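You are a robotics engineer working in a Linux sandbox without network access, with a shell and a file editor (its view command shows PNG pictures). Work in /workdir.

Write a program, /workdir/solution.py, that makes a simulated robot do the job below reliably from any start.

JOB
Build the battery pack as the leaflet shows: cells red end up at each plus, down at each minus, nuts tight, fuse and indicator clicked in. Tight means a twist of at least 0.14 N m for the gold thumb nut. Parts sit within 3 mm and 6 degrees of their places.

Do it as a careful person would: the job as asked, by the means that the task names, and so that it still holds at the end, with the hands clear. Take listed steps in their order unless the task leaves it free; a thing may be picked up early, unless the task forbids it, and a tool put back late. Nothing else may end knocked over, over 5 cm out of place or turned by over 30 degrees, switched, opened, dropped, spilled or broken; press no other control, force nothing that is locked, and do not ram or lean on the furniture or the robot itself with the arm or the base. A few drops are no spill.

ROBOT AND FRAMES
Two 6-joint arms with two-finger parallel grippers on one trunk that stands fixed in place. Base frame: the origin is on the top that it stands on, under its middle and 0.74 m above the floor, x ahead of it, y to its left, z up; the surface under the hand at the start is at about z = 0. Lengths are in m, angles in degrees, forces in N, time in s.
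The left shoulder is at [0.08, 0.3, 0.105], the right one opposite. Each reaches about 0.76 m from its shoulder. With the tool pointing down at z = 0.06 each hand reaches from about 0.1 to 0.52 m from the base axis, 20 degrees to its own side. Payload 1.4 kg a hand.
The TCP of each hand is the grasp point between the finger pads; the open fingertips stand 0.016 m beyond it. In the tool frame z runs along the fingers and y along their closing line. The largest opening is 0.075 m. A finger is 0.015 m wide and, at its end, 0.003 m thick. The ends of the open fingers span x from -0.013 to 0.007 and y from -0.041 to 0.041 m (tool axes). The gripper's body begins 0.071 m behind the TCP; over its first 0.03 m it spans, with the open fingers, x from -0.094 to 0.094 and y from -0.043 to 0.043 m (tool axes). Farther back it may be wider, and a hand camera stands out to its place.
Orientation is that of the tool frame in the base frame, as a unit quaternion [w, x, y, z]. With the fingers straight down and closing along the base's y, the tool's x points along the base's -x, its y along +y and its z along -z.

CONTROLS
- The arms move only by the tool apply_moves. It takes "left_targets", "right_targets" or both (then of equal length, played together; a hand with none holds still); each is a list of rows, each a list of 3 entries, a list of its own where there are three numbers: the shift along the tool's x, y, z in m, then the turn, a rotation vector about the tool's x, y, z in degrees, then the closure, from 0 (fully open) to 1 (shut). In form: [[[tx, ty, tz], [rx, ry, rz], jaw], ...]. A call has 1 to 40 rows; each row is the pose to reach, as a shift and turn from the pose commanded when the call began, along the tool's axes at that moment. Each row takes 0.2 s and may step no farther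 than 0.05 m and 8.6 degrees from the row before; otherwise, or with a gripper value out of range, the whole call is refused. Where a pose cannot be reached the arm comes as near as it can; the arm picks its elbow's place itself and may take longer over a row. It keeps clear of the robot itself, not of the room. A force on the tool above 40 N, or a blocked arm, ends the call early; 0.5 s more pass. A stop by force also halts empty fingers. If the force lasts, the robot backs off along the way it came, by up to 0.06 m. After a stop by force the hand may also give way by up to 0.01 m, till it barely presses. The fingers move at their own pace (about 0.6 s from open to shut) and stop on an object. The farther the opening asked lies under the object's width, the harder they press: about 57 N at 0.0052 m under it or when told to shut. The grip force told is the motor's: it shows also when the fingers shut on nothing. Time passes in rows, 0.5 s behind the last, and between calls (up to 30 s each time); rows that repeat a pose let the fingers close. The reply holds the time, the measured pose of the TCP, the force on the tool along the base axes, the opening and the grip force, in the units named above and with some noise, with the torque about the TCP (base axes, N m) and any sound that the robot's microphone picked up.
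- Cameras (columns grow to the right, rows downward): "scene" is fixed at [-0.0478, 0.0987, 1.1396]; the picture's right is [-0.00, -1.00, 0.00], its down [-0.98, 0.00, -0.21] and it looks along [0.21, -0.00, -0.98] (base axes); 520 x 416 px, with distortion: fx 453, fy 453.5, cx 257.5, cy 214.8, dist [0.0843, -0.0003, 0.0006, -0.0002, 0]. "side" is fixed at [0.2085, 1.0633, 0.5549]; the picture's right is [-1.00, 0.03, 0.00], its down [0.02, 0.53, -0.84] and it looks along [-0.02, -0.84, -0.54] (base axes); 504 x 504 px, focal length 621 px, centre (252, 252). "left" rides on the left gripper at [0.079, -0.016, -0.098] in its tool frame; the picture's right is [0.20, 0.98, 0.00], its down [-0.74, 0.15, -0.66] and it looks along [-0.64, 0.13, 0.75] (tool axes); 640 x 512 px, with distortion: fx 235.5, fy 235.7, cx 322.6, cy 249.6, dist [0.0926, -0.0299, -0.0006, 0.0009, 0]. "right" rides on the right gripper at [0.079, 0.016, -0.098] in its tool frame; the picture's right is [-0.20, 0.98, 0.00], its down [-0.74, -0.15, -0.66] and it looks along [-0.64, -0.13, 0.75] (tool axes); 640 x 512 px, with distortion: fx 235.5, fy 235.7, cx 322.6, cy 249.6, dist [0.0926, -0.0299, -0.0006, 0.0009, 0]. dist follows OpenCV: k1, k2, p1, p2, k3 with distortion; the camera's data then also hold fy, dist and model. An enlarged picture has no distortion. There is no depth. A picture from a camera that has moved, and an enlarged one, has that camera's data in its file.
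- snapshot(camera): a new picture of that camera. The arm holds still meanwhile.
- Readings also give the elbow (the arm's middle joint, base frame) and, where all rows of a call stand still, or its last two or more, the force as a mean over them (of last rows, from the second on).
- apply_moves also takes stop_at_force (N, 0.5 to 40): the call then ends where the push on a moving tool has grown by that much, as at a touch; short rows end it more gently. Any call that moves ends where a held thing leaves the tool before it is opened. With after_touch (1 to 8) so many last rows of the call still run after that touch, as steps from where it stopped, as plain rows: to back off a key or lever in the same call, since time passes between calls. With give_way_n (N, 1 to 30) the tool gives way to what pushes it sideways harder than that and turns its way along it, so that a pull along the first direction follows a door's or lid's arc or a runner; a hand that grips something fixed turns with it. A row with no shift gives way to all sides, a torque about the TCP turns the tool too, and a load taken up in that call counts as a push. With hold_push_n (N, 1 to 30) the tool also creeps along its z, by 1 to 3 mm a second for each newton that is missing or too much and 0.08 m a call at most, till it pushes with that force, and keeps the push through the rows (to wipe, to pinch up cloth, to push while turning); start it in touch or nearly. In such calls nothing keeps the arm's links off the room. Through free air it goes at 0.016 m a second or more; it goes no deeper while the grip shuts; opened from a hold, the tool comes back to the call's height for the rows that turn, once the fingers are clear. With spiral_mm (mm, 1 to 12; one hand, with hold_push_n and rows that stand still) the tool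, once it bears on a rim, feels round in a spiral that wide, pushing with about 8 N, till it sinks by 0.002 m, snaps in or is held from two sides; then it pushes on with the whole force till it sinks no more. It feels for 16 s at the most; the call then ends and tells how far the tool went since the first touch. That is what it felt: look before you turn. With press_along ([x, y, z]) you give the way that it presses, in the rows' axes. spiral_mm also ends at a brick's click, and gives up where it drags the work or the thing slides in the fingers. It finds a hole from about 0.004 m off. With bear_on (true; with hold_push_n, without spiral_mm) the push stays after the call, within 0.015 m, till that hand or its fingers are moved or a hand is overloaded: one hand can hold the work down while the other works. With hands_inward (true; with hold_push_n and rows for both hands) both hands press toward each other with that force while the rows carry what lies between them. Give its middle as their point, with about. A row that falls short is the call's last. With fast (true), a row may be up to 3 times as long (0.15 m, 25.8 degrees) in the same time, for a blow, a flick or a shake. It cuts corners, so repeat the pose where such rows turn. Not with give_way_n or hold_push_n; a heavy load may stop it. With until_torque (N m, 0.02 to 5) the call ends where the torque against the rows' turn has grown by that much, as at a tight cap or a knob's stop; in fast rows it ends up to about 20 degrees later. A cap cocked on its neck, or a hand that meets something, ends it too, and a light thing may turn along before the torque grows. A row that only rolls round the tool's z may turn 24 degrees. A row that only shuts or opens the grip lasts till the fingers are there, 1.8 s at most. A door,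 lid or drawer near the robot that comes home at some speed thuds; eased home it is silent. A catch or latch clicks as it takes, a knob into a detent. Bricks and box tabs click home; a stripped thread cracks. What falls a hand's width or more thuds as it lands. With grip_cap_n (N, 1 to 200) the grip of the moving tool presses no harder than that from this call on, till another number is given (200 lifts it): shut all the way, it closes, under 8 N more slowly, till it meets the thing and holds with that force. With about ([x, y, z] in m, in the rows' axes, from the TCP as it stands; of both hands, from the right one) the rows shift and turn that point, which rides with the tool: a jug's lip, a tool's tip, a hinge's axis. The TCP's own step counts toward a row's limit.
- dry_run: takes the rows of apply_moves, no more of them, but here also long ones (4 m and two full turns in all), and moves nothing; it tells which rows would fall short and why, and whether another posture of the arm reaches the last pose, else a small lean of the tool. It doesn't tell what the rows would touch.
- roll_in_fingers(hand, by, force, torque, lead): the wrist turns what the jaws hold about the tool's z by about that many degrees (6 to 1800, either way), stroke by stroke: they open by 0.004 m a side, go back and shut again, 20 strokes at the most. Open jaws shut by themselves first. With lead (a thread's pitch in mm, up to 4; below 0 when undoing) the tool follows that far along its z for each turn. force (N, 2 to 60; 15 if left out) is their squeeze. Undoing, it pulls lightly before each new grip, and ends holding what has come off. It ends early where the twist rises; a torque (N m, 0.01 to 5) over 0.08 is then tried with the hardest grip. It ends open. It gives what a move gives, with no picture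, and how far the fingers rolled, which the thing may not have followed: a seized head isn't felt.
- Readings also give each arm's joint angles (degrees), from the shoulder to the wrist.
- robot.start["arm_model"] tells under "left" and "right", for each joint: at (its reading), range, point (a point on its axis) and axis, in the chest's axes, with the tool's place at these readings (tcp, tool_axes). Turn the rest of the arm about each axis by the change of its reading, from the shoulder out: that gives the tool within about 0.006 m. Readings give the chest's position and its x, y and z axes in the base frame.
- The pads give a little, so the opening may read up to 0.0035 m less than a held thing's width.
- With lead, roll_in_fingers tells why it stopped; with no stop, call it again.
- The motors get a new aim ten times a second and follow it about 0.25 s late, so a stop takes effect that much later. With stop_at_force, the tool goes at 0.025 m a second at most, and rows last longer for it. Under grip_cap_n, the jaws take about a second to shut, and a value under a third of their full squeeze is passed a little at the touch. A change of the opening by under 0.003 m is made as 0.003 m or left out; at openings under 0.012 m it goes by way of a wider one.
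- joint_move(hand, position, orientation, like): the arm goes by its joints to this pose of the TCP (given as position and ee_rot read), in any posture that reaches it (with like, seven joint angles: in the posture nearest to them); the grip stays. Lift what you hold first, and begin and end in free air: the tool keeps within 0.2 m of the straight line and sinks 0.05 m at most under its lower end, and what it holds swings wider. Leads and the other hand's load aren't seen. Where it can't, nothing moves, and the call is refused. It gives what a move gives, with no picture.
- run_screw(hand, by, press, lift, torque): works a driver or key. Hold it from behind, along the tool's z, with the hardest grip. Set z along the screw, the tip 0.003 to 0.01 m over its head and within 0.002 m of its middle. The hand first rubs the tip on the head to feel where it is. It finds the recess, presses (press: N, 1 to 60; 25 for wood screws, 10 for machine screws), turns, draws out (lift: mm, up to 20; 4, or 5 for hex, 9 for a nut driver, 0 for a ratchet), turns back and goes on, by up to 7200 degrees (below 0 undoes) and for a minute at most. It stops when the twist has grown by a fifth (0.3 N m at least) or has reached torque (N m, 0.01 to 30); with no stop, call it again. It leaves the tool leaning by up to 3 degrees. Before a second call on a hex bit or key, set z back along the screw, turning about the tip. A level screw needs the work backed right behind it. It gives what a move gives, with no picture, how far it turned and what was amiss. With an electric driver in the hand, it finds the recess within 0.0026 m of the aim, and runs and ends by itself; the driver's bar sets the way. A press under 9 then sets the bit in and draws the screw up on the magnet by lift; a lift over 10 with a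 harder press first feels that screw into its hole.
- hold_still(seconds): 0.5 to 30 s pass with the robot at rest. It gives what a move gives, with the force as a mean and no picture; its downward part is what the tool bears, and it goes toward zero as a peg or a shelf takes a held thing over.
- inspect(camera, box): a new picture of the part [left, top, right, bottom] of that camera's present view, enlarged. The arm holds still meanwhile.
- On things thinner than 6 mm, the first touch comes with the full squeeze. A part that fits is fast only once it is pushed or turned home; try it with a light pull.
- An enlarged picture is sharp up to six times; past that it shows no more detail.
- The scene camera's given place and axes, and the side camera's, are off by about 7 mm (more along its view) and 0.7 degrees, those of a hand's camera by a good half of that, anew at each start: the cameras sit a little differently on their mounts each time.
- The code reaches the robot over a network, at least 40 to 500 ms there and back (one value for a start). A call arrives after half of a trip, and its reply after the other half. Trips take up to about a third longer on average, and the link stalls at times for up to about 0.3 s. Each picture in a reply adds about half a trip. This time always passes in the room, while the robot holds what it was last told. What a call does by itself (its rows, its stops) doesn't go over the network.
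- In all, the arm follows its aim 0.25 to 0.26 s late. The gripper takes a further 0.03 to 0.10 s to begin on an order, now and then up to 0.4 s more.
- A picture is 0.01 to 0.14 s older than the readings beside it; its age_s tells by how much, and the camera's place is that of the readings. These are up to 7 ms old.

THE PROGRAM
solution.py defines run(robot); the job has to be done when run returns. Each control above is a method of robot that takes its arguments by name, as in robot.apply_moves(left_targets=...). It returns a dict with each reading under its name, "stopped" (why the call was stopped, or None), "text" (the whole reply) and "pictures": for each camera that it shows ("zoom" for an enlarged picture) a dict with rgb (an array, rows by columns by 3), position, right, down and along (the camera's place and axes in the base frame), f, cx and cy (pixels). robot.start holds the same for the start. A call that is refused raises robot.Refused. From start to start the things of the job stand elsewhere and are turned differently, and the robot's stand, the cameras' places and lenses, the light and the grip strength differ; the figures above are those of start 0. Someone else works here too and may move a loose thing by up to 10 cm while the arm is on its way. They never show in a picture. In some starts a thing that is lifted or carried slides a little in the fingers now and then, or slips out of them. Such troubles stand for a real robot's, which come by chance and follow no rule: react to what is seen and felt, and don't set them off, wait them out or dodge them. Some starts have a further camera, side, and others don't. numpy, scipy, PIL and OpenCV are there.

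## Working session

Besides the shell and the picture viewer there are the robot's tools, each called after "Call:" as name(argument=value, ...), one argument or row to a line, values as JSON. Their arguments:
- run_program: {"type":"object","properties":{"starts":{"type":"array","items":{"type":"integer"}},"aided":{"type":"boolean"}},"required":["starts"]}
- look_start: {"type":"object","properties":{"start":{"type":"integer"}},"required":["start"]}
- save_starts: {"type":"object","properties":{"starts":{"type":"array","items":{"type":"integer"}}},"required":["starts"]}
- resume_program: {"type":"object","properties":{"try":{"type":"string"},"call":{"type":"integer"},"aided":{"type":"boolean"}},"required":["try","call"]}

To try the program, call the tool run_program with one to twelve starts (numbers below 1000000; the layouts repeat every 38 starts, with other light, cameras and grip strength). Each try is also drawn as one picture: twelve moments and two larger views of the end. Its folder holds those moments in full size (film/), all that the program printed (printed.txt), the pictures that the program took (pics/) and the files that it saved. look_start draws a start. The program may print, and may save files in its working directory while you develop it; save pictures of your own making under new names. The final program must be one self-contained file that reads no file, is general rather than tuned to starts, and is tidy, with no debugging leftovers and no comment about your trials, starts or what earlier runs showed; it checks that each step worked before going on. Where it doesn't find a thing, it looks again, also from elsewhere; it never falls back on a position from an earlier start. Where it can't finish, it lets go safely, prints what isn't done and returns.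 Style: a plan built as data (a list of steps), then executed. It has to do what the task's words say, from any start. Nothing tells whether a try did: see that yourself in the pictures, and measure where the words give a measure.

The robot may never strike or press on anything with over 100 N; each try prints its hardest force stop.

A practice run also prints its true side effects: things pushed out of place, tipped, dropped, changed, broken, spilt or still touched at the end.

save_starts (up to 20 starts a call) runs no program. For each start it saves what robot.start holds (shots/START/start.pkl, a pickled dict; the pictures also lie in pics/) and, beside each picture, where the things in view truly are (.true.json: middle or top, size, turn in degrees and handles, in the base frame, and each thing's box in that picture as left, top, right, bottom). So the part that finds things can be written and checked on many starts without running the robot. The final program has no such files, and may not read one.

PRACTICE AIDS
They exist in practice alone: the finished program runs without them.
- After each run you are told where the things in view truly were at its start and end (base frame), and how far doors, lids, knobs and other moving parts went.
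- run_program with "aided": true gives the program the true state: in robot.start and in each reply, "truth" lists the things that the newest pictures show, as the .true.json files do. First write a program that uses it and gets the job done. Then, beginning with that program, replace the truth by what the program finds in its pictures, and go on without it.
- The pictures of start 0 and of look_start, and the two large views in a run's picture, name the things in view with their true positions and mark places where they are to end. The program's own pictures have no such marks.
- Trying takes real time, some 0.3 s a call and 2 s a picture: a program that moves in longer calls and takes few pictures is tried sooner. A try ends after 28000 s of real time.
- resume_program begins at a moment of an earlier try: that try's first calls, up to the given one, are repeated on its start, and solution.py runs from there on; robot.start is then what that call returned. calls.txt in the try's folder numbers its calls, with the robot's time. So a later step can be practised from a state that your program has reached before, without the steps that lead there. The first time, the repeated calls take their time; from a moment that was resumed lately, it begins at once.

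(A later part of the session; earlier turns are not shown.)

```bash
cd /workdir && sed -n 1,520p solution.py
```

```text
"""Builds the six-cell battery pack as its leaflet shows.

The plan (make_plan) is a list of steps, which Job carries out. Things are found in wide views by colour and outline;
one Kalman filter then keeps their poses together with the faults of the arms and cameras, and is corrected by a close
look at every stage. Holds, changes of hand and routes are planned clear of all that is known to be on the bench.
"""
import contextlib
import copy
import heapq
import itertools
import math
import re
from functools import lru_cache

import cv2
import numpy as np
from scipy import ndimage
from scipy.linalg import block_diag
from scipy.spatial import ConvexHull
from scipy.spatial.transform import Rotation

# ---------------------------------------------------------------- geometry

MM = 0.001
X, Y, Z = np.eye(3)
DOWN = np.diag([-1.0, 1.0, -1.0])


def unit(v):
    v = np.asarray(v, float)
    return v / np.linalg.norm(v)


def rms(values):
    return float(np.sqrt(np.mean(np.square(values))))


def rot(axis, deg):
    """The turn about an axis by one angle, or by each of many."""
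    x, y, z = unit(axis)
    K = np.array([[0, -z, y], [z, 0, -x], [-y, x, 0]])
    a = np.radians(np.asarray(deg, float))[..., None, None]
    return np.eye(3) + np.sin(a) * K + (1 - np.cos(a)) * (K @ K)


def rot_of(vec):
    return cv2.Rodrigues(np.array(vec, float))[0]


def vec_of(R):
    return Rotation.from_matrix(R).as_rotvec()


def pose(p=(0, 0, 0), R=np.eye(3)):
    p, R = np.asarray(p, float), np.asarray(R, float)
    T = np.zeros(np.broadcast_shapes(p.shape[:-1], R.shape[:-2]) + (4, 4))
    T[..., :3, :3], T[..., :3, 3], T[..., 3, 3] = R, p, 1
    return T


def spin(axis, deg):
    return pose(R=rot(axis, deg))


def inv(T):
    R = np.swapaxes(T[..., :3, :3], -1, -2)
    return pose(-(R @ T[..., :3, 3:])[..., 0], R)


def carry(T, points):
    return np.asarray(points, float) @ T[:3, :3].T + T[:3, 3]


def shifted(T, d):
    return pose(T[..., :3, 3] + d, T[..., :3, :3])


def nudge(T, step):
    """A pose shifted and turned in its own frame."""
    return T @ pose(step[:3], rot_of(step[3:]))


def offset(A, B):
    """The nudge that takes A to B."""
    D = inv(A) @ B
    return np.r_[D[:3, 3], vec_of(D[:3, :3])]


def blend(A, B, s):
    return nudge(A, s * offset(A, B))


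def gap(A, B):
    """Distance (m) and angle (degrees) between two poses."""
    cos = (np.trace(A[:3, :3].T @ B[:3, :3]) - 1) / 2
    return float(np.linalg.norm(A[:3, 3] - B[:3, 3])), math.degrees(math.acos(min(1, max(-1, cos))))


def angle(a, b):
    return math.degrees(math.acos(min(1, max(-1, float(unit(a) @ unit(b))))))


def flat(x, y, z, yaw):
    return pose((x, y, z), rot(Z, yaw))


def adjoint(T):
    """Turns a nudge in the frame T into the same nudge in T's parent frame."""
    R, (x, y, z) = T[:3, :3], T[:3, 3]
    A = np.zeros((6, 6))
    A[:3, :3] = A[3:, 3:] = R
    A[:3, 3:] = np.array([[0, -z, y], [z, 0, -x], [-y, x, 0]]) @ R
    return A


def spread_of(shift, turn, R=np.eye(3)):
    """A covariance from likely shifts (mm) and turns (degrees), for a thing turned by R from their axes."""
    A = adjoint(pose(R=R.T))
    return A @ np.diag(np.r_[np.broadcast_to(shift, 3) * MM, np.radians(np.broadcast_to(turn, 3))] ** 2) @ A.T


# -------------------------------------------------------------- kinematics

class Chain:
    """One arm's six joints (degrees), measured out from the robot's arm model."""

    def __init__(self, model, chest):
        keep = [0, 1, 3, 4, 5, 6]
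        points = np.array(model["point"], float)[keep]
        axes = np.array([unit(model["axis"][j]) for j in keep])
        tcp = np.array(model["tcp"], float)
        self.limits = np.array(model["range"], float)[keep]
        square = [0, 0, 90, 90, 90, 0]
        for j, k in enumerate(keep):
            R = rot(axes[j], square[j] - model["at"][k])
            points[j + 1:] = points[j] + (points[j + 1:] - points[j]) @ R.T
            axes[j + 1:] = axes[j + 1:] @ R.T
            tcp = points[j] + R @ (tcp - points[j])
        points, tcp = points + chest, tcp + chest
        self.foot = np.r_[points[0, :2], 0]
        self.sense = np.sign([axes[0, 2], axes[4, 0], axes[5, 2]])
        self.shoulder = np.array([points[1, 0] - points[0, 0], points[1, 2]])
        fore = points[3] - points[2]
        self.lengths = np.array([points[2, 2] - points[1, 2], math.hypot(fore[0], fore[2]),
                                 points[3, 2] - points[4, 2]])
        self.crook = math.degrees(math.atan2(fore[0], fore[2])) - 90
        self.limits[2, 0] = max(self.limits[2, 0], 13 - self.crook)
        self.wrist = np.array([tcp[0] - points[5, 0], 0, tcp[2] - points[4, 2]])

    def links(self, q):
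        """The shoulder, elbow, wrist and wrist centre, and the tool's pose."""
        q = np.asarray(q, float)
        swing = rot(Z, self.sense[0] * q[..., 0])
        pitch = np.cumsum(q[..., 1:4], -1)
        a = np.radians(pitch + [0, self.crook, 0])
        steps = self.lengths[:, None] * np.stack([np.sin(a), np.cos(a)], -1)
        plane = self.shoulder + np.cumsum(np.concatenate([0 * steps[..., :1, :], steps], -2), -2)
        joints = plane[..., :1] * swing[..., None, :, 0] + plane[..., 1:] * Z + self.foot
        R = (swing @ rot(Y, pitch[..., 2] - 180) @ rot(X, self.sense[1] * (q[..., 4] - 90))
             @ rot(Z, self.sense[2] * q[..., 5]))
        return joints, pose(joints[..., 3, :] + R @ self.wrist, R @ DOWN)

    def tool(self, q):
        return self.links(q)[1]

    def solve(self, T):
        """The elbow-up joint angles for tool poses, whatever the limits (too far gives a straight elbow)."""
        R = T[..., :3, :3] @ DOWN
        centre = T[..., :3, 3] - R @ self.wrist - self.foot
        swing = np.degrees(np.arctan2(centre[..., 1], centre[..., 0]))
        M = rot(Z, -swing) @ R
        pitch = (np.degrees(np.arctan2(M[..., 0, 2], M[..., 2, 2])) + 250) % 360 - 70
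        side = -np.degrees(np.arcsin(np.clip(M[..., 1, 2], -1, 1)))
        roll = np.degrees(np.arctan2(M[..., 1, 0], M[..., 1, 1]))
        upper, fore, neck = self.lengths
        r = np.hypot(centre[..., 0], centre[..., 1]) - neck * np.sin(np.radians(pitch)) - self.shoulder[0]
        h = centre[..., 2] - neck * np.cos(np.radians(pitch)) - self.shoulder[1]
        cos = (r * r + h * h - upper ** 2 - fore ** 2) / (2 * upper * fore)
        bend = np.arccos(np.clip(cos, -1, 1))
        lift = np.degrees(np.arctan2(r, h) - np.arctan2(fore * np.sin(bend), upper + fore * np.cos(bend)))
        elbow = np.degrees(bend) - self.crook
        return np.stack([self.sense[0] * swing, lift, elbow, pitch - lift - elbow,
                         90 + self.sense[1] * side, self.sense[2] * roll], -1)

    def room(self, q):
        """Degrees to the nearest joint limit (below zero: beyond it); a straight wrist counts as one."""
        room = np.minimum(q - self.limits[:, 0], self.limits[:, 1] - q)
        return (room - [0, 0, 0, 0, 12, 0]).min(-1)

    def loads(self, q):
        """Roughly the torques (N m) that the arm's weight puts on its joints."""
        joints, T = self.links(q)
        swing = rot(Z, self.sense[0] * q[..., 0])
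        hand = T[..., :3, 3] + T[..., :3, :3] @ [-0.02, 0, -0.09]
        out = lambda p: ((p - self.foot) * swing[..., 0]).sum(-1)
        r = [out(joints[..., k, :]) for k in range(4)] + [out(hand)]
        moment = np.cross(hand - joints[..., 3, :], -9.0 * Z)
        side_axis = (swing @ rot(Y, q[..., 1:4].sum(-1) - 180))[..., 0] * self.sense[1]
        wrist = 4.0 * (r[3] - r[2]) + 9.0 * (r[4] - r[2])
        elbow = wrist + 22.0 * (r[2] - r[1])
        return np.stack([0 * wrist, elbow + 34.0 * (r[1] - r[0]), elbow, wrist, (moment * side_axis).sum(-1),
                         -(moment * T[..., :3, 2]).sum(-1) * self.sense[2]], -1)


# ------------------------------------------------------------------- sight

# What rises from outside an outline to inside it: weights for log red, green and blue, and its full value.
CUES = {"red": (1.3, -1.3, 0, 1.3), "teal": (-1.4, 1.4, 0, 1.1), "yellow": (0.6, 0.6, -1.2, 1.5),
        "gold": (0.2, 2.2, -2.4, 1.6), "orange": (1.1, 0, -1.1, 1.3), "blue": (-1.1, 0, 1.1, 0.9),
        "hole": (-0.6, -0.6, 1.2, 1.5), "glass": (1.1, 0, -1.1, 0.9), "dark": (-0.9, -0.9, -0.9, 99),
        "bright": (0.9, 0.9, 0.9, 99), "any": (0, 0, 0, 0), "none": (0, 0, 0, 0)}
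GLARE = math.log(218 + 12)
EDGE_TRUST = 0.3
EDGE_SWELL = 0.6


class View:
    """A picture with its camera."""

    def __init__(self, picture):
        self.rgb = picture["rgb"]
        axes = np.array([picture["right"], picture["down"], picture["along"]], float).T
        u, _, vt = np.linalg.svd(axes)
        self.told = pose(picture["position"], u @ vt)
        self.pose = self.told
        self.f = np.array([picture["f"], picture.get("fy", picture["f"])], float)
        self.c = np.array([picture["cx"], picture["cy"]], float)
        self.dist = np.array(picture.get("dist", np.zeros(5)), float)
        self.size = np.array(self.rgb.shape[1::-1])
        self.smooth = cv2.GaussianBlur(self.rgb.astype(np.float32), (0, 0), 0.8)

    def pixels(self, points):
        """Pixels of points given in the camera's frame."""
        x = points[:, :2] / np.maximum(points[:, 2:], 1e-3)
        if self.dist.any():
            r2 = np.minimum((x * x).sum(1, keepdims=True), 3.0)
            x = x * (1 + self.dist[0] * r2 + self.dist[1] * r2 * r2)
        return x * self.f + self.c

    def project(self, points):
        return self.pixels(carry(inv(self.pose), np.atleast_2d(points)))

    def rays(self, uv):
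        """Directions in the base frame through pixels."""
        seen = (np.atleast_2d(np.asarray(uv, float)) - self.c) / self.f
        x = seen
        for _ in range(8 if self.dist.any() else 0):
            r2 = np.minimum((x * x).sum(1, keepdims=True), 3.0)
            x = seen / (1 + self.dist[0] * r2 + self.dist[1] * r2 * r2)
        return np.c_[x, np.ones(len(x))] @ self.pose[:3, :3].T

    def at_height(self, uv, z):
        d = self.rays(uv)
        return self.pose[:3, 3] + d * ((z - self.pose[2, 3]) / np.minimum(d[:, 2:], -1e-3))

    def within(self, uv, margin=0):
        return ((uv >= margin) & (uv <= self.size - 1 - margin)).all(-1)

    def around(self, uv, reach):
        """The part of the view within so many pixels of a pixel."""
        (left, top), (right, bottom) = np.clip([uv - reach, uv + reach], 0, self.size).astype(int)
        part = copy.copy(self)
        part.smooth, part.c = self.smooth[top:bottom, left:right], self.c - [left, top]
        part.size = np.array([right - left, bottom - top])
        return part

    def covered(self, shapes):
        """The pixels that shapes cover; each comes with its pose and a margin."""
        mask = np.zeros(self.size[::-1], np.uint8)
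        for shape, T, grow in shapes:
            for solid in shape.solids:
                local = carry(inv(self.pose) @ T, solid.corners)
                if local[:, 2].min() > 0.02:
                    hull = cv2.convexHull(np.clip(self.pixels(local), -9999, 9999).astype(np.int32))
                    cv2.fillConvexPoly(mask, hull, 1)
                    cv2.polylines(mask, [hull], True, 1, int(2 * grow * self.f[0] / local[:, 2].mean()) + 1)
        return mask > 0


class Solid:
    """A convex piece of a thing, given by its corners in mm."""

    def __init__(self, corners, cue):
        self.corners = np.asarray(corners, float) * MM
        self.cue = cue
        self.hull = ConvexHull(self.corners)
        self.planes = np.unique(self.hull.equations.round(7), axis=0)
        self.middle = (self.corners.min(0) + self.corners.max(0)) / 2
        self.half = self.corners.max(0) - self.middle
        self.radius = np.linalg.norm(self.corners - self.middle, axis=1).max()

    def distance(self, points, far):
        """How far points are outside it, at the least; exact enough up to far."""
        d = np.linalg.norm(np.maximum(np.abs(points - self.middle) - self.half, 0), axis=1)
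        near = d < far
        if near.any():
            faces = (points[near] @ self.planes[:, :3].T + self.planes[:, 3]).max(1)
            d[near] = np.where(d[near] > 0, np.maximum(d[near], faces), faces)
        return d

    def skin(self, spacing):
        """Points all over its surface, its corners first."""
        points = [self.corners]
        for a, b, c in self.corners[self.hull.simplices]:
            n = math.ceil(2 * max(np.linalg.norm(b - a), np.linalg.norm(c - a)) / spacing)
            i, j = np.triu_indices(n + 1)
            points.append(a + np.outer(i / n, b - a) + np.outer(1 - j / n, c - a))
        points = np.vstack(points)
        cells = np.rint((points - self.middle) / (self.half / np.ceil(self.half / spacing)))
        return points[np.unique(cells, axis=0, return_index=True)[1]]

    def crossing(self, eye, points, grow=0.0):
        """Which rays from the eye through the points meet it, and where first (1: at the point)."""
        d = points - eye
        to = self.middle - eye
        near = to @ to - (d @ to) ** 2 / (d * d).sum(1) < (self.radius + abs(grow)) ** 2
        hit, first = np.zeros(len(d), bool), np.full(len(d), np.inf)
        if near.any():
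            slope = d[near] @ self.planes[:, :3].T
            t = (grow - self.planes[:, 3] - self.planes[:, :3] @ eye) / np.where(slope == 0, 1e-12, slope)
            enter = np.where(slope < 0, t, -np.inf).max(1)
            leave = np.where(slope >= 0, t, np.inf).min(1)
            hit[near] = (enter < leave) & (leave > 0)
            first[near] = enter
        return hit, first


class Mark:
    """A flat outline on a thing (mm, anticlockwise from outside), maybe seen through a window."""

    def __init__(self, outline, cue, window=None):
        self.outline = np.asarray(outline, float) * MM
        self.cue = cue
        self.window = None if window is None else np.asarray(window, float) * MM
        spokes = self.outline - self.outline.mean(0)
        self.normal = unit(np.cross(spokes, np.roll(spokes, -1, 0)).sum(0))


class Shape:
    def __init__(self, solids, marks=()):
        self.solids, self.marks = list(solids), list(marks)
        self.corners = np.vstack([s.corners for s in self.solids])
        self.middle = (self.corners.min(0) + self.corners.max(0)) / 2
        self.half = self.corners.max(0) - self.middle
        self.radius = float(np.linalg.norm(self.half))

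    def distance(self, points, far):
        d = np.full(len(points), far)
        near = (np.abs(points - self.middle) < self.half + far).all(1)
        if near.any():
            d[near] = np.min([solid.distance(points[near], far) for solid in self.solids], 0)
        return d


def ring(x, y, z, r, n=24, phase=0.0):
    a = np.radians(phase) + np.arange(n) * 2 * math.pi / n
    return np.c_[x + r * np.cos(a), y + r * np.sin(a), np.full(n, float(z))]


def oblong(x, y, z, length, width, round_by=0.0):
    signs = ((1, 1), (-1, 1), (-1, -1), (1, -1))
    steps = (0, 30, 60, 90) if round_by else (0,)
    return np.array([[x + i * (length / 2 - round_by) + round_by * math.cos(math.radians(90 * k + a)),
                      y + j * (width / 2 - round_by) + round_by * math.sin(math.radians(90 * k + a)), z]
                     for k, (i, j) in enumerate(signs) for a in steps])


def block(x, y, z0, z1, length, width, cue, round_by=0.0, bevel=0.0):
    layers = [(z0 + bevel, 0), (z1 - bevel, 0)] + ([(z0, bevel), (z1, bevel)] if bevel else [])
    return Solid(np.vstack([oblong(x, y, z, length - 2 * b, width - 2 * b, max(round_by - b, 0))
                            for z, b in layers]), cue)


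def turned(x, y, profile, cue, n=24, phase=0.0):
    return Solid(np.vstack([ring(x, y, z, r, n, phase) for z, r in profile]), cue)


def along_outline(loop, uv, spacing):
    """Points at even spacing in the picture round a closed loop, and the loop's direction there."""
    step = np.roll(loop, -1, 0) - loop
    length = np.linalg.norm(np.roll(uv, -1, 0) - uv, axis=1)
    ends = np.cumsum(length)
    count = int(min(max(ends[-1] / spacing, 8), 400))
    s = (np.arange(count) + 0.5) * ends[-1] / count
    k = np.minimum(np.searchsorted(ends, s), len(loop) - 1)
    part = 1 - (ends[k] - s) / np.maximum(length[k], 1e-9)
    return loop[k] + step[k] * part[:, None], step[k]


def seen_through(eye, points, loop):
    """Which rays from the eye through the points pass inside a convex loop."""
    sides = np.cross(loop - eye, np.roll(loop, -1, 0) - eye)
    side = (points - eye) @ sides.T
    return (side > 0).all(1) | (side < 0).all(1)


def outlines(view, shape, T, others=(), spacing=5.0):
    """The shape's visible outline points at the pose T (camera frame).

    Gives the points (shape's frame), the outward normals in the picture and the cues."""
    eye = inv(T)[:3, 3]
    found = []

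    def add(loop, cue, own=None, through=None, depth=None):
        uv = view.pixels(carry(T, loop))
        p, d = along_outline(loop, uv, spacing)
        if through is not None:
            keep = seen_through(eye, p, through)
            p, d = p[keep], d[keep]
        area = np.sum(uv[:, 0] * np.roll(uv[:, 1], -1) - uv[:, 1] * np.roll(uv[:, 0], -1))
        near = np.ones(len(p)) if depth is None else (depth[0] - eye) @ depth[1] / ((p - eye) @ depth[1])
        found.append((p, d * np.sign(area), [cue] * len(p), np.full(len(p), -1 if own is None else own), near))

    for k, solid in enumerate(shape.solids):
        local = carry(T, solid.corners)
        if solid.cue != "none" and local[:, 2].min() > 0.01:
            flat_uv = (local[:, :2] / local[:, 2:]).astype(np.float32)
            add(solid.corners[cv2.convexHull(flat_uv * 1000, returnPoints=False)[:, 0]], solid.cue, own=k)
    for mark in shape.marks:
        if unit(eye - mark.outline[0]) @ mark.normal > 0.15 and carry(T, mark.outline)[:, 2].min() > 0.01:
            if mark.window is None:
                add(mark.outline, mark.cue)
            else:
                add(mark.outline, mark.cue, through=mark.window, depth=(mark.window[0], mark.normal))
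                add(mark.window, mark.cue, through=mark.outline)
    if not found:
        return np.zeros((0, 3)), np.zeros((0, 2)), np.array([], str)
    p, d, cue, own, near = (np.concatenate([f[i] for f in found]) for i in range(5))
    local = carry(T, p)
    keep = view.within(view.pixels(local), 3)
    reach = np.linalg.norm(p - eye, axis=1)
    for k, solid in enumerate(shape.solids):
        hit, first = solid.crossing(eye, p)
        hidden = hit & (first < near - np.where(own < 0, 0.003, 0.0003) / reach)
        keep &= (own == k) | ~(hidden | (hit & (own >= 0) & (cue == solid.cue)))
    for other, where, grow in others:
        back = inv(where)
        there = carry(back, local)
        for solid in other.solids:
            hit, first = solid.crossing(back[:3, 3], there, grow)
            keep &= ~(hit & (first < near + grow / reach))
    p, d, cue, local = p[keep], d[keep], cue[keep], local[keep]
    ahead = local + d @ T[:3, :3].T * (1e-4 / np.linalg.norm(d, axis=1, keepdims=True))
    t = view.pixels(ahead) - view.pixels(local)
    t /= np.maximum(np.linalg.norm(t, axis=1, keepdims=True), 1e-9)
    return p, np.c_[t[:, 1], -t[:, 0]], cue


def cue_match(inner, outer, cue):
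    """How well the log colours on both sides of outline points (first axis) suit their cues."""
    kinds = np.array([CUES[c] for c in cue], np.float32)
    full = kinds[:, 3:]
    gold, orange = ((np.asarray(cue) == name)[:, None] for name in ("gold", "orange"))

    def value(log):
        tint = np.einsum("nkc,nc->nk", log, kinds[:, :3])
        shine = gold + orange * np.clip(5 * tint - 0.75, 0, 1)
        return np.clip(tint + shine * 10 * np.maximum(log[..., 0] - GLARE, 0), -full, full)

    match, plain = value(inner) - value(outer), ~kinds.any(1)
    match[plain] = np.linalg.norm((inner - outer)[plain], axis=2) * 1.5
    return match / 0.5


def sample(image, uv):
    uv = uv.astype(np.float32)
    return cv2.remap(image, uv[..., 0], uv[..., 1], cv2.INTER_LINEAR, borderMode=cv2.BORDER_REPLICATE)


def edges_along(view, uv, normal, cue, reach):
    """The strengths and exact places of the right kind of edges, pixel by pixel along each normal."""
    colour = sample(view.smooth, uv[:, None] + normal[:, None] * np.arange(-reach - 4, reach + 5)[None, :, None])
    slope = np.linalg.norm(colour[:, 4:-2] - colour[:, 2:-4], axis=2)
    log = np.log(colour + 12)
    left, mid, right = slope[:, :-2], slope[:, 1:-1], slope[:, 2:]
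    peak = (mid >= left) & (mid > right)
    strength = np.clip(cue_match(log[:, 2:-6], log[:, 6:-2], cue), 0, 1) * mid / (mid + 8) * peak
    return strength, np.arange(-reach, reach + 1) + 0.5 * (right - left) / np.maximum(2 * mid - left - right, 1e-6) * peak


def picture_slopes(view, T, p):
    """The pixels of a shape's points, and how they move as the shape is nudged."""
    local = carry(T, p)
    uv = view.pixels(local)
    by_shift = np.stack([view.pixels(local + 1e-5 * e) - uv for e in T[:3, :3].T], 2) / 1e-5
    return uv, np.concatenate([by_shift, np.cross(p[:, None], by_shift)], 2)


class Fit:
    """A shape's pose in a camera's frame, what the picture tells of it, and how well it matched."""

    def __init__(self, T, information=np.zeros((6, 6)), pull=np.zeros(6), score=0.0, count=0):
        self.T, self.information, self.pull, self.score, self.count = T, information, pull, score, count


class Fitter:
    """Lays a shape's outlines on a picture's edges, from a guess with the covariance spread."""

    def __init__(self, view, shape, guess, spread, others=()):
        self.view, self.shape, self.guess, self.spread, self.others = view, shape, guess, spread, others
        self.prior = np.linalg.inv(spread)
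        self.rng = np.random.default_rng(0)

    def scatter(self, T, scale, count):
        """Random nudges of the pose T, how well each suits the picture, and how each moves the outline's pixels."""
        view = self.view
        p, normal, cue = outlines(view, self.shape, T, self.others, spacing=6)
        if len(p) < 8:
            return np.zeros((1, 6)), np.zeros(1), np.zeros((1, 1, 2))
        thin = slice(None, None, 1 + len(p) // 160)
        p, normal, cue = p[thin], normal[thin], cue[thin]
        uv, slopes = picture_slopes(view, T, p)
        trials = self.rng.standard_normal((count, 6)) @ np.linalg.cholesky(self.spread).T * scale
        trials[0] = 0
        at = np.swapaxes(slopes @ trials.T, 1, 2)
        depth = float(np.clip(rms(at) / 3, 2.0, math.sqrt(max(np.linalg.eigvalsh(np.cov(uv.T))[0], 16)) / 2))
        shrink = depth / 2
        small = cv2.resize(view.smooth, None, fx=1 / shrink, fy=1 / shrink, interpolation=cv2.INTER_AREA)
        log = np.log(small + 12)
        inner, outer = (sample(log, (at + (uv + side * depth * normal)[:, None] + 0.5) / shrink - 0.5)
```

```bash
cd /workdir && sed -n 520,1060p solution.py
```

```text
        inner, outer = (sample(log, (at + (uv + side * depth * normal)[:, None] + 0.5) / shrink - 0.5)
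                        for side in (-1, 1))
        total = trials + offset(self.guess, T)
        return trials, np.tanh(cue_match(inner, outer, cue)).mean(0) - 0.003 * ((total @ self.prior) * total).sum(1), at

    def search(self, T, scale, count, keep=1):
        """The best of many random poses round T, and how many pixels they were spread over."""
        trials, merit, at = self.scatter(T, scale, count)
        best, loose = [], rms(at)
        for k in np.argsort(-merit)[:60]:
            if len(best) < keep and merit[k] > 0.7 * merit.max() and all(rms(at[:, k] - at[:, j]) > 0.6 * loose for j in best):
                best.append(k)
        return [nudge(T, trials[k]) for k in best or [0]], loose

    def polish(self, T, widths):
        prior = block_diag(self.prior, EDGE_SWELL ** -2)
        swell = 0.0
        for width in widths:
            p, normal, cue = outlines(self.view, self.shape, T, self.others)
            if len(p) < 10:
                return Fit(self.guess)
            uv, slopes = picture_slopes(self.view, T, p)
            J = np.c_[np.einsum("ni,nij->nj", normal, slopes), np.ones(len(p))]
            strength, place = edges_along(self.view, uv, normal, cue, int(3 * width) + 1)
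            step, rows, behind = np.r_[np.zeros(6), swell], np.arange(len(p)), np.r_[offset(self.guess, T), 0]
            for _ in range(4):
                like = strength * np.exp(-0.5 * ((place - (J @ step)[:, None]) / width) ** 2)
                best = like.argmax(1)
                weight = like[rows, best]
                information = (J.T * weight) @ J * EDGE_TRUST
                pull = (J.T * weight) @ place[rows, best] * EDGE_TRUST
                step = np.linalg.solve(information + prior, pull - prior @ behind)
            T, swell = nudge(T, step[:6]), step[6]
        share = information[:6, 6] / (information[6, 6] + prior[6, 6])
        return Fit(T, information[:6, :6] - np.outer(share, information[:6, 6]), (pull - information @ step)[:6],
                   float(np.minimum(weight / 0.5, 1).mean()), len(p))

    def fit(self):
        starts, loose = self.search(self.guess, 1.3, 1500, keep=3)
        fits = []
        for T in starts if loose > 2.5 else [self.guess]:
            scale, left = 1.3, loose
            while left > 6:
                scale, left = scale * 0.45, left * 0.45
                T = self.search(T, scale, 500)[0][0]
            fits.append(self.polish(T, np.geomspace(np.clip(loose / 2, 3, 14), 1.2, 3 if loose < 6 else 7)))
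            if fits[-1].score > 0.9:
                break
        return max(fits, key=lambda fit: fit.score)


def fit_shape(view, shape, guess, spread, others=()):
    return Fitter(view, shape, guess, spread, others).fit()


# ------------------------------------------------------ the parts (mm)

POCKETS = [-57.5, -34.5, -11.5, 11.5, 34.5, 57.5]
STUDS = [-82.0, 82.0]
PLATE_TOP, POCKET_RIM, POST_TOP, STUD_TOP = 8.0, 22.0, 48.0, 92.0
CELL_LENGTH, BRIDGE_HEIGHT = 65.0, 10.0
FUSE_X, FUSE_PINS, INDICATOR_X, INDICATOR_PLUG = -36.0, 7.0, 30.0, 6.0
FULL_OPENING = 0.075


def at(x, y, z, R=np.eye(3)):
    return pose(np.array([x, y, z]) * MM, R)


def plus_sign(x, y, z, length, width):
    a, b = length / 2, width / 2
    return [[x + i, y + j, z] for i, j in ((a, b), (b, b), (b, a), (-b, a), (-b, b), (-a, b),
                                           (-a, -b), (-b, -b), (-b, -a), (b, -a), (b, -b), (a, -b))]


class Grip:
    """A way to hold a part: the tool's pose in the part's frame, and the width between the pads.

    A rough grip isn't square to the part, and serves only to move it to another spot."""

    def __init__(self, T, width, depth, cost=0.0, rough=False):
        self.T, self.width, self.depth, self.cost, self.rough = T, width, depth, cost, rough


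def pinch(point, yaw, tilt, width, cost=0.0, depth=8.0):
    """The grip at a point of a part, with the fingertips so deep beyond it."""
    return Grip(at(*point, rot(Z, yaw) @ rot(Y, tilt) @ DOWN) @ at(0, 0, depth - 16), width * MM, depth * MM, cost)


class Kind:
    """A sort of thing: its shape, the turns that leave it the same, how it can be held and lie, and be taken if on edge."""

    def __init__(self, name, shape, same_after=360, grips=(), lying=((X, 0),), edge_grips=()):
        self.name, self.shape, self.grips, self.edge_grips = name, shape, list(grips), list(edge_grips)
        self.round = same_after < 90
        self.twins = spin(Z, np.arange(0, 360, same_after))
        self.skin = np.vstack([solid.skin(0.006) for solid in shape.solids]) if grips else None
        _, self.girth, length = np.sort(shape.half)
        self.spine = shape.middle + np.outer(np.linspace(-1, 1, 5) * (length - self.girth), np.eye(3)[shape.half.argmax()])
        self.rests = []
        for axis, deg in lying:
            R = rot(axis, deg)
            self.rests.append(pose(-np.r_[(R @ shape.middle)[:2], (shape.corners @ R[2]).min()], R))


def base_kind():
    solids = [block(0, 0, 2.1, PLATE_TOP - 0.1, 196, 68, "dark", 5, 0.7),
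              block(0, 0, PLATE_TOP, POCKET_RIM, 139.8, 27.7, "any"),
              block(-88, -22, PLATE_TOP, 17.8, 15.7, 15.7, "red", 1.5, 0.5)]
    for x in STUDS:
        solids += [turned(x, 0, [(PLATE_TOP, 6), (POST_TOP, 6)], "gold", 6),
                   turned(x, 0, [(POST_TOP, 3), (STUD_TOP - 2, 3), (STUD_TOP, 1.9)], "any", 16)]
    mouths = [ring(x, 0, POCKET_RIM, 10.6) for x in POCKETS]
    marks = [Mark(mouth, "dark") for mouth in mouths]
    marks += [Mark(ring(x, 0, PLATE_TOP + 0.1, 5), "bright", mouth) for x, mouth in zip(POCKETS, mouths)]
    marks += [Mark(plus_sign(x, -24, PLATE_TOP, 12.4, 3.15), "red") for x in POCKETS[::2]]
    marks += [Mark(oblong(x, -24, PLATE_TOP, 12.4, 3.2), "bright") for x in POCKETS[1::2]]
    return Kind("base", Shape(solids, marks + [Mark(ring(-88, -22, 17.9, 3.5), "bright")]))


def cell_kind():
    shape = Shape([turned(0, 0, [(0, 8.2), (0.8, 9), (52, 9)], "teal", 32),
                   turned(0, 0, [(52, 9.03), (64.2, 9.03), (CELL_LENGTH, 8.2)], "red", 32)],
                  [Mark(ring(0, 0, CELL_LENGTH, 3.95), "any"), Mark(ring(0, 0, 0, 7.15)[::-1], "any")])
    grips = [pinch((0, 0, z), 0, axial + tilt, 18, abs(tilt) / 30)
             for z, axial in ((57.5, 0), (7.5, 180)) for tilt in (0, 15, -15, 30, -30, 45, -45)]
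    grips += [pinch((0, 0, 32.5), 0, tilt, 18, 0.5 + abs(abs(tilt) - 90) / 60)
              for tilt in (90, -90, 60, -60, 120, -120)]
    return Kind("cell", shape, 15, grips, [(X, 0), (X, 180), (X, 90)])


def bar_grips(yaws):
    return [pinch((x, 0, 5.5), yaw, tilt, 30, abs(x) / 50 + abs(90 - abs(90 - abs(tilt))) / 30,
                  4.0 - 2.5 * abs(math.sin(math.radians(tilt))))
            for x in (0, -25, 25, -45, 45, -72, 72) for yaw in yaws for tilt in (0, 15, -15, 30, -30, 45, -45, 60, 180, 150, -150)]


def edge_grips(sides, thickness):
    for side, x, yaw, tilt in itertools.product(sides, (0, -45, 45, -72, 72), (0, 180), (0, 30, -30, 45, -45, 60)):
        grip = pinch((x, 0, 7), yaw, tilt, thickness, abs(x) / 50 + abs(tilt) / 30, 7 - abs(tilt) / 15)
        grip.T = at(0, 0, thickness / 2, rot(X, side)) @ grip.T
        yield grip


def spacer_kind():
    holes = [(x, 9.85) for x in POCKETS] + [(x, 3.9) for x in STUDS]
    marks = [Mark(ring(x, 0, 0, r), "hole", ring(x, 0, 7.3, r)) for x, r in holes]
    return Kind("spacer", Shape([block(0, 0, 0, 8, 184, 30, "yellow", 4.2, 0.5)], marks), 180, bar_grips([0]),
                [(X, 0), (X, 90)], edge_grips([90], 8))


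def bridge_kind():
    top = BRIDGE_HEIGHT
    solids = [block(0, 0, 0, top, 184, 30, "any", 4, 0.4), block(-64, 0, 0, top + 0.1, 15.7, 30.1, "red")]
    marks = [Mark(ring(x, 0, top - 0.8, 3.6), "dark") for x in STUDS]
    marks += [Mark(oblong(FUSE_X + dx, 0, top - 0.8, 6.4, 2.1), "dark") for dx in (-6, 6)]
    marks += [Mark(oblong(INDICATOR_X, 5, top - 0.8, 12.4, 5.3), "dark")]
    return Kind("bridge", Shape(solids, marks), 360, bar_grips([0, 180]),
                [(X, 0), (X, 180), (X, 90), (X, -90)], edge_grips([90, -90], top))


def nut_kind():
    shape = Shape([turned(0, 0, [(4.5, 10.26), (13, 10.26)], "gold"), turned(0, 0, [(0, 6.5), (4.5, 6.5)], "gold")],
                  [Mark(ring(0, 0, 13, 4.0), "any")] + [Mark(ring(0, 0, 0, r)[::-1], "any") for r in (6.3, 3.3)])
    grips = [pinch((0, 0, 8.5), 0, axial + tilt, 20.8, abs(tilt) / 15, 5 - abs(tilt) / 15)
             for axial in (0, 180) for tilt in (0, 10, -10, 20, -20, 30, -30, 45, -45)]
    grips += [pinch((0, 0, 8.5), 0, tilt, 20.8, 4, 2) for tilt in (65, -65, 90, -90, 115, -115)]
    return Kind("nut", shape, 15, grips, [(X, 0), (X, 180), (X, 90), (X, 50)])


def fuse_kind():
    solids = [block(0, 0, FUSE_PINS, 21.5, 23.8, 8.4, "orange"), block(0, 0, 21.5, 24, 25.6, 9.5, "orange")]
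    solids += [Solid(np.vstack([oblong(x, 0, FUSE_PINS, 5, 1.8), oblong(x, 0, 0.8, 5, 1.8), oblong(x, 0, 0, 3.4, 0.9)]),
                     "any") for x in (-6, 6)]
    grips = [pinch((-1, 0, 20), 0, tilt, 9.2, abs(tilt) / 30, 4.2) for tilt in (0, 10, -10, 20, -20, 30, -30)]
    grips += [pinch((0, 0, 15 if abs(tilt) < 75 else 13), 90, tilt, 24.5, 1 + min(abs(tilt + 20), abs(abs(tilt) - 90)) / 45,
                    6 if abs(tilt) < 30 else 0)
              for size in (0, 20, 40, 47, 55, 62, 70, 80, 90, 100, 112, 125) for tilt in sorted({size, -size})]
    grips += [pinch((0, 0, 15), 0, tilt, 8.8, 4, 0) for tilt in (90, -90, 180)]
    return Kind("fuse", Shape(solids), 180, grips, [(X, 88), (Y, 90), (X, 180)])


def indicator_kind():
    plug = Solid(np.vstack([oblong(0, 5, INDICATOR_PLUG, 12, 4.9), oblong(0, 5, 0.8, 12, 4.9), oblong(0, 5, 0, 11, 4)]), "dark")
    solids = [block(0, 0, INDICATOR_PLUG + 0.2, 20, 36, 21.9, "blue", 2, 0.6), plug]
    marks = [Mark(oblong(0, 2.2, 20.2, 30, 13), "glass"), Mark(ring(12, -7.4, 20.6, 2.0), "bright")]
    grips = [pinch((0, 0, 14), yaw, tilt, 36, abs(90 - abs(90 - abs(tilt))) / 30, 5 - 3 * abs(math.sin(math.radians(tilt))))
             for yaw in (90, -90) for tilt in (0, 15, -15, 30, -30, 45, -45, 60, -60, 90, -90, 135, -135, 180)]
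    grips += [pinch((0, 0, 13.5), yaw, tilt, 22, 3 + abs(90 - abs(90 - abs(tilt))) / 30, 4 - 2 * abs(math.sin(math.radians(tilt))))
              for yaw in (0, 180) for tilt in (0, 25, -25, 55, -55, 150, -150, 180)]
    return Kind("indicator", Shape(solids, marks), 360, grips, [(X, 23), (X, 180), (X, 90), (X, -90)])


def leaflet_kind():
    def patch(left, right, low, high, cue):
        return Mark(on_leaflet(oblong((left + right) / 2, (low + high) / 2, 0, right - left, high - low)), cue)

    sheet = patch(-210, 210, 0, 297, "any")
    stand = Solid(np.vstack([sheet.outline / MM, [[-210, 200, 0], [210, 200, 0]]]), "none")
    return Kind("leaflet", Shape([stand], [sheet, patch(8, 193, 12.7, 76, "dark"), patch(111, 146, 33.1, 54.3, "any"),
                                           patch(54, 78.5, 38.6, 49.3, "orange"), patch(34, 47, 30, 59, "red")]))


def on_leaflet(points):
    """Points on the leaflet's sloping sheet, from their places across it and up it."""
    return np.asarray(points, float) @ rot(X, 58.5).T


LEAFLET = leaflet_kind()
TRAY = Kind("cell tray", Shape([block(0, 0, 0, 16, 144, 88, "none", 3)], [Mark(oblong(0, 0, 16, 144, 88, 3), "bright")]), 180)
HOLDER = Kind("fuse holder", Shape([block(0, 0, 0, 10, 96, 32, "dark", 2)]), 180)
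REST = Kind("rest", Shape([block(0, 0, 0, 6, 132, 104, "none")] + [block(x, 0, 0, 16, 16, 104, "none") for x in (-58, 58)]), 180)
BASE, CELL, SPACER, BRIDGE = base_kind(), cell_kind(), spacer_kind(), bridge_kind()
NUT, FUSE, INDICATOR = nut_kind(), fuse_kind(), indicator_kind()

# A finger's cross-sections: z, its far x, its near x, its thickness.
FINGER = [(16.4, -4.5, 6.5, 3.1), (-10, -30, 6.5, 6.85), (-42, -56, 7, 18.4), (-62, -90, 8, 26)]
CAMERA_MOUNTS = {"left": at(78.65, -16.25, -97.55, rot_of(np.radians([-34.37, -27.96, 74.69]))),
                 "right": at(78.6, 16.3, -98.45, rot_of(np.radians([-29.50, -36.25, 96.79])))}


@lru_cache(maxsize=None)
def hand_shape(side, opening):
    """The gripper in its tool frame for an opening in mm: fingertips first, then finger blades, then the rest."""
    def section(sign, z, far, near, thick):
        y = opening / 2 + 0.035 * (16 - max(z, -42))
        return [[far, sign * y, z], [near, sign * y, z], [near, sign * (y + thick), z], [far + thick, sign * (y + thick), z]]

    solids = [Solid(section(sign, *upper) + section(sign, *lower), "dark" if k < 2 else "none")
              for k, (upper, lower) in enumerate(zip(FINGER, FINGER[1:])) for sign in (-1, 1)]
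    y = CAMERA_MOUNTS[side][1, 3] / MM
    return Shape(solids + [block(-44, 0, -90, -62, 104, max(86, opening + 52), "none"),
                           turned(-44, 0, [(-170, 32), (-90, 32)], "none", 12), block(-82, 0, -112, -88, 28, 40, "none"),
                           block(80, y, -118, -92, 26, 26, "none"), block(28, y / 2, -128, -106, 84, 30, "none")])


@lru_cache(maxsize=None)
def hand_skin(side, opening):
    """Points on the gripper, and the room that each should be given."""
    sizes = [(3.5, 0.0)] * 2 + [(7, 1.5)] * 2 + [(13, 5.0)] * 7
    skins = [(solid.skin(spacing * MM), room * MM) for solid, (spacing, room) in zip(hand_shape(side, opening).solids, sizes)]
    return np.vstack([p for p, _ in skins]), np.concatenate([np.full(len(p), room) for p, room in skins])


# ------------------------------------------- what is known, and how well

class Frame:
    """A pose, and how each unknown of the belief nudges it."""

    def __init__(self, T, J):
        self.T, self.J = T, J

    def __matmul__(self, other):
        return Frame(self.T @ other.T, adjoint(inv(other.T)) @ self.J + other.J)

    def inverse(self):
        return Frame(inv(self.T), -adjoint(self.T) @ self.J)


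class Belief:
    """One Kalman filter over the arms' faults and the poses of cameras and things."""

    def __init__(self):
        self.P = np.zeros((0, 0))
        self.members = []

    def join(self, member, spread):
        first = len(self.P)
        self.P = block_diag(self.P, spread)
        self.members.append(member)
        return slice(first, len(self.P))

    def spread(self, frame):
        return frame.J @ self.P @ frame.J.T

    def fade(self, place, kept, fresh):
        self.P[place] *= kept
        self.P[:, place] *= kept
        self.P[place, place] += fresh

    def surprise(self, frame, fit):
        """How many standard deviations a fit would drag the belief."""
        S = self.spread(frame)
        y = np.linalg.solve(np.eye(6) + fit.information @ S, fit.pull - fit.information @ offset(fit.T, frame.T))
        return math.sqrt(max(y @ S @ y, 0))

    def learn(self, relation, fit):
        """Take in a fit of the frame that relation() gives."""
        total = np.zeros(len(self.P))
        for _ in range(3):
            frame = relation()
            PJ = self.P @ frame.J.T
            gain = PJ @ np.linalg.inv(np.eye(6) + fit.information @ frame.J @ PJ)
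            step = gain @ (fit.pull - fit.information @ (offset(fit.T, frame.T) - frame.J @ total)) - total
            for member in self.members:
                member.correct(step[member.place])
            total += step
        self.P -= gain @ fit.information @ PJ.T
        self.P = (self.P + self.P.T) / 2


class Body:
    """Something with an uncertain pose, on the table or riding on a parent."""

    def __init__(self, belief, T, spread, parent=None):
        self.belief, self.T, self.parent = belief, T, parent
        self.place = belief.join(self, spread)

    @property
    def pose(self):
        return self.T if self.parent is None else self.parent.pose @ self.T

    def frame(self):
        J = np.zeros((6, len(self.belief.P)))
        J[:, self.place] = np.eye(6)
        return Frame(self.T, J) if self.parent is None else self.parent.frame() @ Frame(self.T, J)

    def correct(self, step):
        self.T = nudge(self.T, step)

    def loosen(self, spread):
        self.belief.fade(self.place, 1.0, spread)

    def reset(self, T, spread, parent=None):
        self.T, self.parent = T, parent
        self.belief.fade(self.place, 0.0, spread)

    def attach(self, parent):
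        """Ride on another parent from now on, keeping what is known."""
        own = self.frame() if parent is None else parent.frame().inverse() @ self.frame()
        A = np.eye(len(self.belief.P))
        A[self.place] = own.J
        self.belief.P = A @ self.belief.P @ A.T
        self.T, self.parent = own.T, parent


class Thing(Body):
    """A thing on the bench; step is the step of the plan by which it was fitted, bound_for the one whose seat it was last over.

    One that was missed in a picture and then found in that same place is faint: it stands out little from what is round it."""

    def __init__(self, belief, kind, T, spread, parent=None):
        super().__init__(belief, T, spread, parent)
        self.kind, self.shape = kind, kind.shape
        self.step = self.bound_for = self.missed_at = None
        self.examined = self.faint = self.baffling = False
        self.seen_from = []

    @property
    def middle(self):
        return carry(self.pose, self.shape.middle)


class Linkage:
    """Where an arm's tool truly is, for what its motors read."""

    MOUNT, ZERO, SAG, PLAY, TIP, SLACK = (slice(k, k + 6) for k in range(0, 36, 6))
    SLACK_SPREAD = spread_of(0.35, 0.1)
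    PLAY_WIDTH = 0.16

    def __init__(self, belief, chain):
        self.belief, self.chain = belief, chain
        self.faults = np.zeros(36)
        self.faults[self.SAG] = [0, 0.02, 0.02, 0.4, 0.4, 0.2]
        self.faults[self.PLAY][0] = 0.15
        joints = np.r_[2, 1.5, 2, 2.5, 2, 2, 0, 0.06, 0.08, 0.4, 0.4, 0.4, 0.08, 0.04, 0.04, 0.06, 0.08, 0.1]
        self.place = belief.join(self, block_diag(spread_of((12, 12, 8), 1.0), np.diag(joints ** 2),
                                                  spread_of(2.0, 0.4), self.SLACK_SPREAD))
        self.q, self.lag = None, np.zeros(6)

    def correct(self, step):
        self.faults += step

    def moved_to(self, q):
        """Follow a new reading: the gears' play trails the motion, and what no fault explains changes with it."""
        if self.q is not None:
            self.lag = np.clip(self.lag + (q - self.q) / self.PLAY_WIDTH, -1, 1)
            way = np.abs(q - self.q).max()
            kept = math.exp(-way / 40 - min(way, 0.3) / 6)
            self.faults[self.SLACK] *= kept
            self.belief.fade(slice(self.place.stop - 6, self.place.stop), kept, (1 - kept ** 2) * self.SLACK_SPREAD)
        self.q = q

    def ends(self, faults):
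        """The true poses of the arm's foot and of the tool on its flange."""
        def step(v):
            return pose(v[..., :3], Rotation.from_rotvec(v[..., 3:]).as_matrix())

        foot = pose(self.chain.foot)
        return foot @ step(faults[..., self.MOUNT]) @ inv(foot), step(faults[..., self.TIP] + faults[..., self.SLACK])

    def bend(self, q, faults, lag):
        return faults[..., self.ZERO] + faults[..., self.SAG] * self.chain.loads(q) - faults[..., self.PLAY] * lag

    def posture(self, q, faults=None):
        """The true joint places and tool pose for readings."""
        faults = self.faults if faults is None else faults
        mount, tip = self.ends(faults)
        joints, T = self.chain.links(q + self.bend(q, faults, self.lag))
        return joints @ np.swapaxes(mount[..., :3, :3], -1, -2) + mount[..., None, :3, 3], mount @ T @ tip

    def readings_for(self, T):
        """The readings at which the tool is truly at the poses T."""
        mount, tip = self.ends(self.faults)
        true = self.chain.solve(inv(mount) @ T @ inv(tip))
        q = true - self.bend(true - self.faults[self.ZERO], self.faults, self.lag)
        q = true - self.bend(q, self.faults, self.lag)
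        lag = np.where(np.abs(q - self.q) > 0.04, np.sign(q - self.q), self.lag)
        return q + self.faults[self.PLAY] * (lag - self.lag)

    @property
    def pose(self):
        return self.posture(self.q)[1]

    def frame(self):
        T = self.pose
        D = inv(T) @ self.posture(self.q, self.faults + 1e-6 * np.eye(36))[1]
        J = np.zeros((6, len(self.belief.P)))
        J[:, self.place] = np.c_[D[:, :3, 3], D[:, 2, 1], D[:, 0, 2], D[:, 1, 0]].T / 1e-6
        return Frame(T, J)


# -------------------------------------------------------------------- arms

ROW_SHIFT, ROW_TURN, ROWS_PER_CALL = 0.045, 8.2, 40
BAR = 7
LINK_RADII = [0.042, 0.036, 0.034]
STIFFNESS = np.array([80, 80, 80, 10, 10, 10])


class Trouble(Exception):
    """A step did not go as it should."""


class Slipped(Trouble):
    """What the fingers held has left them."""


class Arm(Linkage):
    limbs_at = limbs_shape = None

    def __init__(self, robot, belief, side):
        start = robot.start
        super().__init__(belief, Chain(start["arm_model"][side], np.array(start["chest position"])))
        self.robot, self.side = robot, side
        self.camera = Body(belief, CAMERA_MOUNTS[side], spread_of(4.0, 0.45), self)
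        self.held, self.grip = None, None
        self.trim = np.zeros(6)
        self.barred, self.heard = [], ""
        self.read(start)
        self.aim, self.aim_known = self.chain.tool(self.q), False
        self.jaw = float(np.clip(1 - self.width / FULL_OPENING, 0, 1))

    def read(self, reply):
        w, x, y, z = reply[self.side + "_ee_rot"]
        T = pose(reply[self.side + "_position"], Rotation.from_quat([x, y, z, w]).as_matrix())
        self.moved_to(self.chain.solve(T))
        self.width = reply[self.side + "_gripper_width"]
        self.force = np.array(reply[self.side + "_force"], float)
        self.torque = np.array(reply[self.side + "_torque"], float)
        self.reply, self.heard = reply, str(reply.get("heard") or self.heard)

    @property
    def opening(self):
        return int(round(self.width / MM))

    def grip_now(self):
        """The grip on the held part, as it was last seen."""
        return Grip(inv(self.held.T), self.grip.width, self.grip.depth, self.grip.cost, self.grip.rough)

    def limbs(self):
        """The upper arm, forearm and wrist as a shape in the base frame."""
        if self.limbs_at is not self.q:
            joints = self.posture(self.q)[0]
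            ball = np.vstack([ring(0, 0, 0, 1, 6), ring(0, 0, 0.8, 0.6, 3), ring(0, 0, -0.8, 0.6, 3, 60)])
            self.limbs_at, self.limbs_shape = self.q, Shape(
                Solid(np.vstack([a + r * ball, b + r * ball]) / MM, "none") for a, b, r in zip(joints, joints[1:], LINK_RADII))
        return self.limbs_shape

    def rows(self, aims):
        back = inv(self.aim)
        return [[D[:3, 3].tolist(), np.degrees(vec_of(D[:3, :3])).tolist(), self.jaw] for D in (back @ T for T in aims)]

    def spaced(self, aims, stretch):
        """The aims, with more between any that are farther apart than a row may step."""
        spaced = [self.aim]
        for aim in aims:
            far, turn = gap(spaced[-1], aim)
            count = int(max(far / 0.049, turn / 8.5) / stretch) + 1
            spaced += [blend(spaced[-1], aim, k / count) for k in range(1, count)] + [aim]
        return spaced[1:]

    def in_one_call(self, aims):
        """How many of the aims one call can take."""
        count = 1
        while count < min(len(aims), ROWS_PER_CALL) and gap(self.aim, aims[count])[1] < 150:
            count += 1
        return count

    def follow(self, aims, **options):
        """Command the motors through poses, one a row."""
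        aims = self.spaced(aims, 3 if options.get("fast") else 1)
        while aims:
            count = self.in_one_call(aims)
            reply = self.robot.apply_moves(**{self.side + "_targets": self.rows(aims[:count])}, **options)
            self.read(reply)
            self.aim, aims = aims[count - 1], aims[count:]
            short = [text for key, text in reply.items() if "out of reach" in key]
            if short:
                self.barred.append(self.q)
            if reply["stopped"] or short:
                self.aim, self.aim_known = self.chain.tool(self.q + self.trim * bool(short)), False
                why = reply["stopped"] or short[0]
                raise (Slipped if "left the tool" in why else Trouble)(f"the {self.side} arm was stopped: {why}")

    def rehearse(self, aims):
        """What the robot says to the aims, without moving."""
        return self.robot.dry_run(**{self.side + "_targets": self.rows(aims)})["text"]

    def balks_at(self, aims):
        """The readings, away from here, at which the robot would fall short of the aims."""
        short = re.search(r"short: row ([\d, ]+)", self.rehearse(aims))
        readings = [self.chain.solve(aims[int(row) - 1]) for row in re.findall(r"\d+", short.group(1) if short else "")]
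        return [q for q in readings if np.abs(q - self.q).max() > BAR]

    def take_aim(self):
        """In free air: make sure of the pose that the motors aim at, if the robot lets the arm go there."""
        if not self.aim_known:
            limits = self.chain.limits
            T = self.chain.tool(np.clip(self.q, limits[:, 0] + 1, limits[:, 1] - 1))
            x, y, z, w = Rotation.from_matrix(T[:3, :3]).as_quat()
            with contextlib.suppress(self.robot.Refused):
                self.read(self.robot.joint_move(hand=self.side, position=T[:3, 3].tolist(), orientation=[w, x, y, z],
                                                like=self.reply[self.side + "_joint angles"]))
                self.aim, self.aim_known, self.trim = T, True, np.zeros(6)

    def aim_for(self, T, push=0):
        """The pose to command for the tool to come to T, and to push down there with so many newtons."""
        q, limits = self.readings_for(T), self.chain.limits
        if push:
            q = q + self.lean(q, np.zeros(3), push)
```

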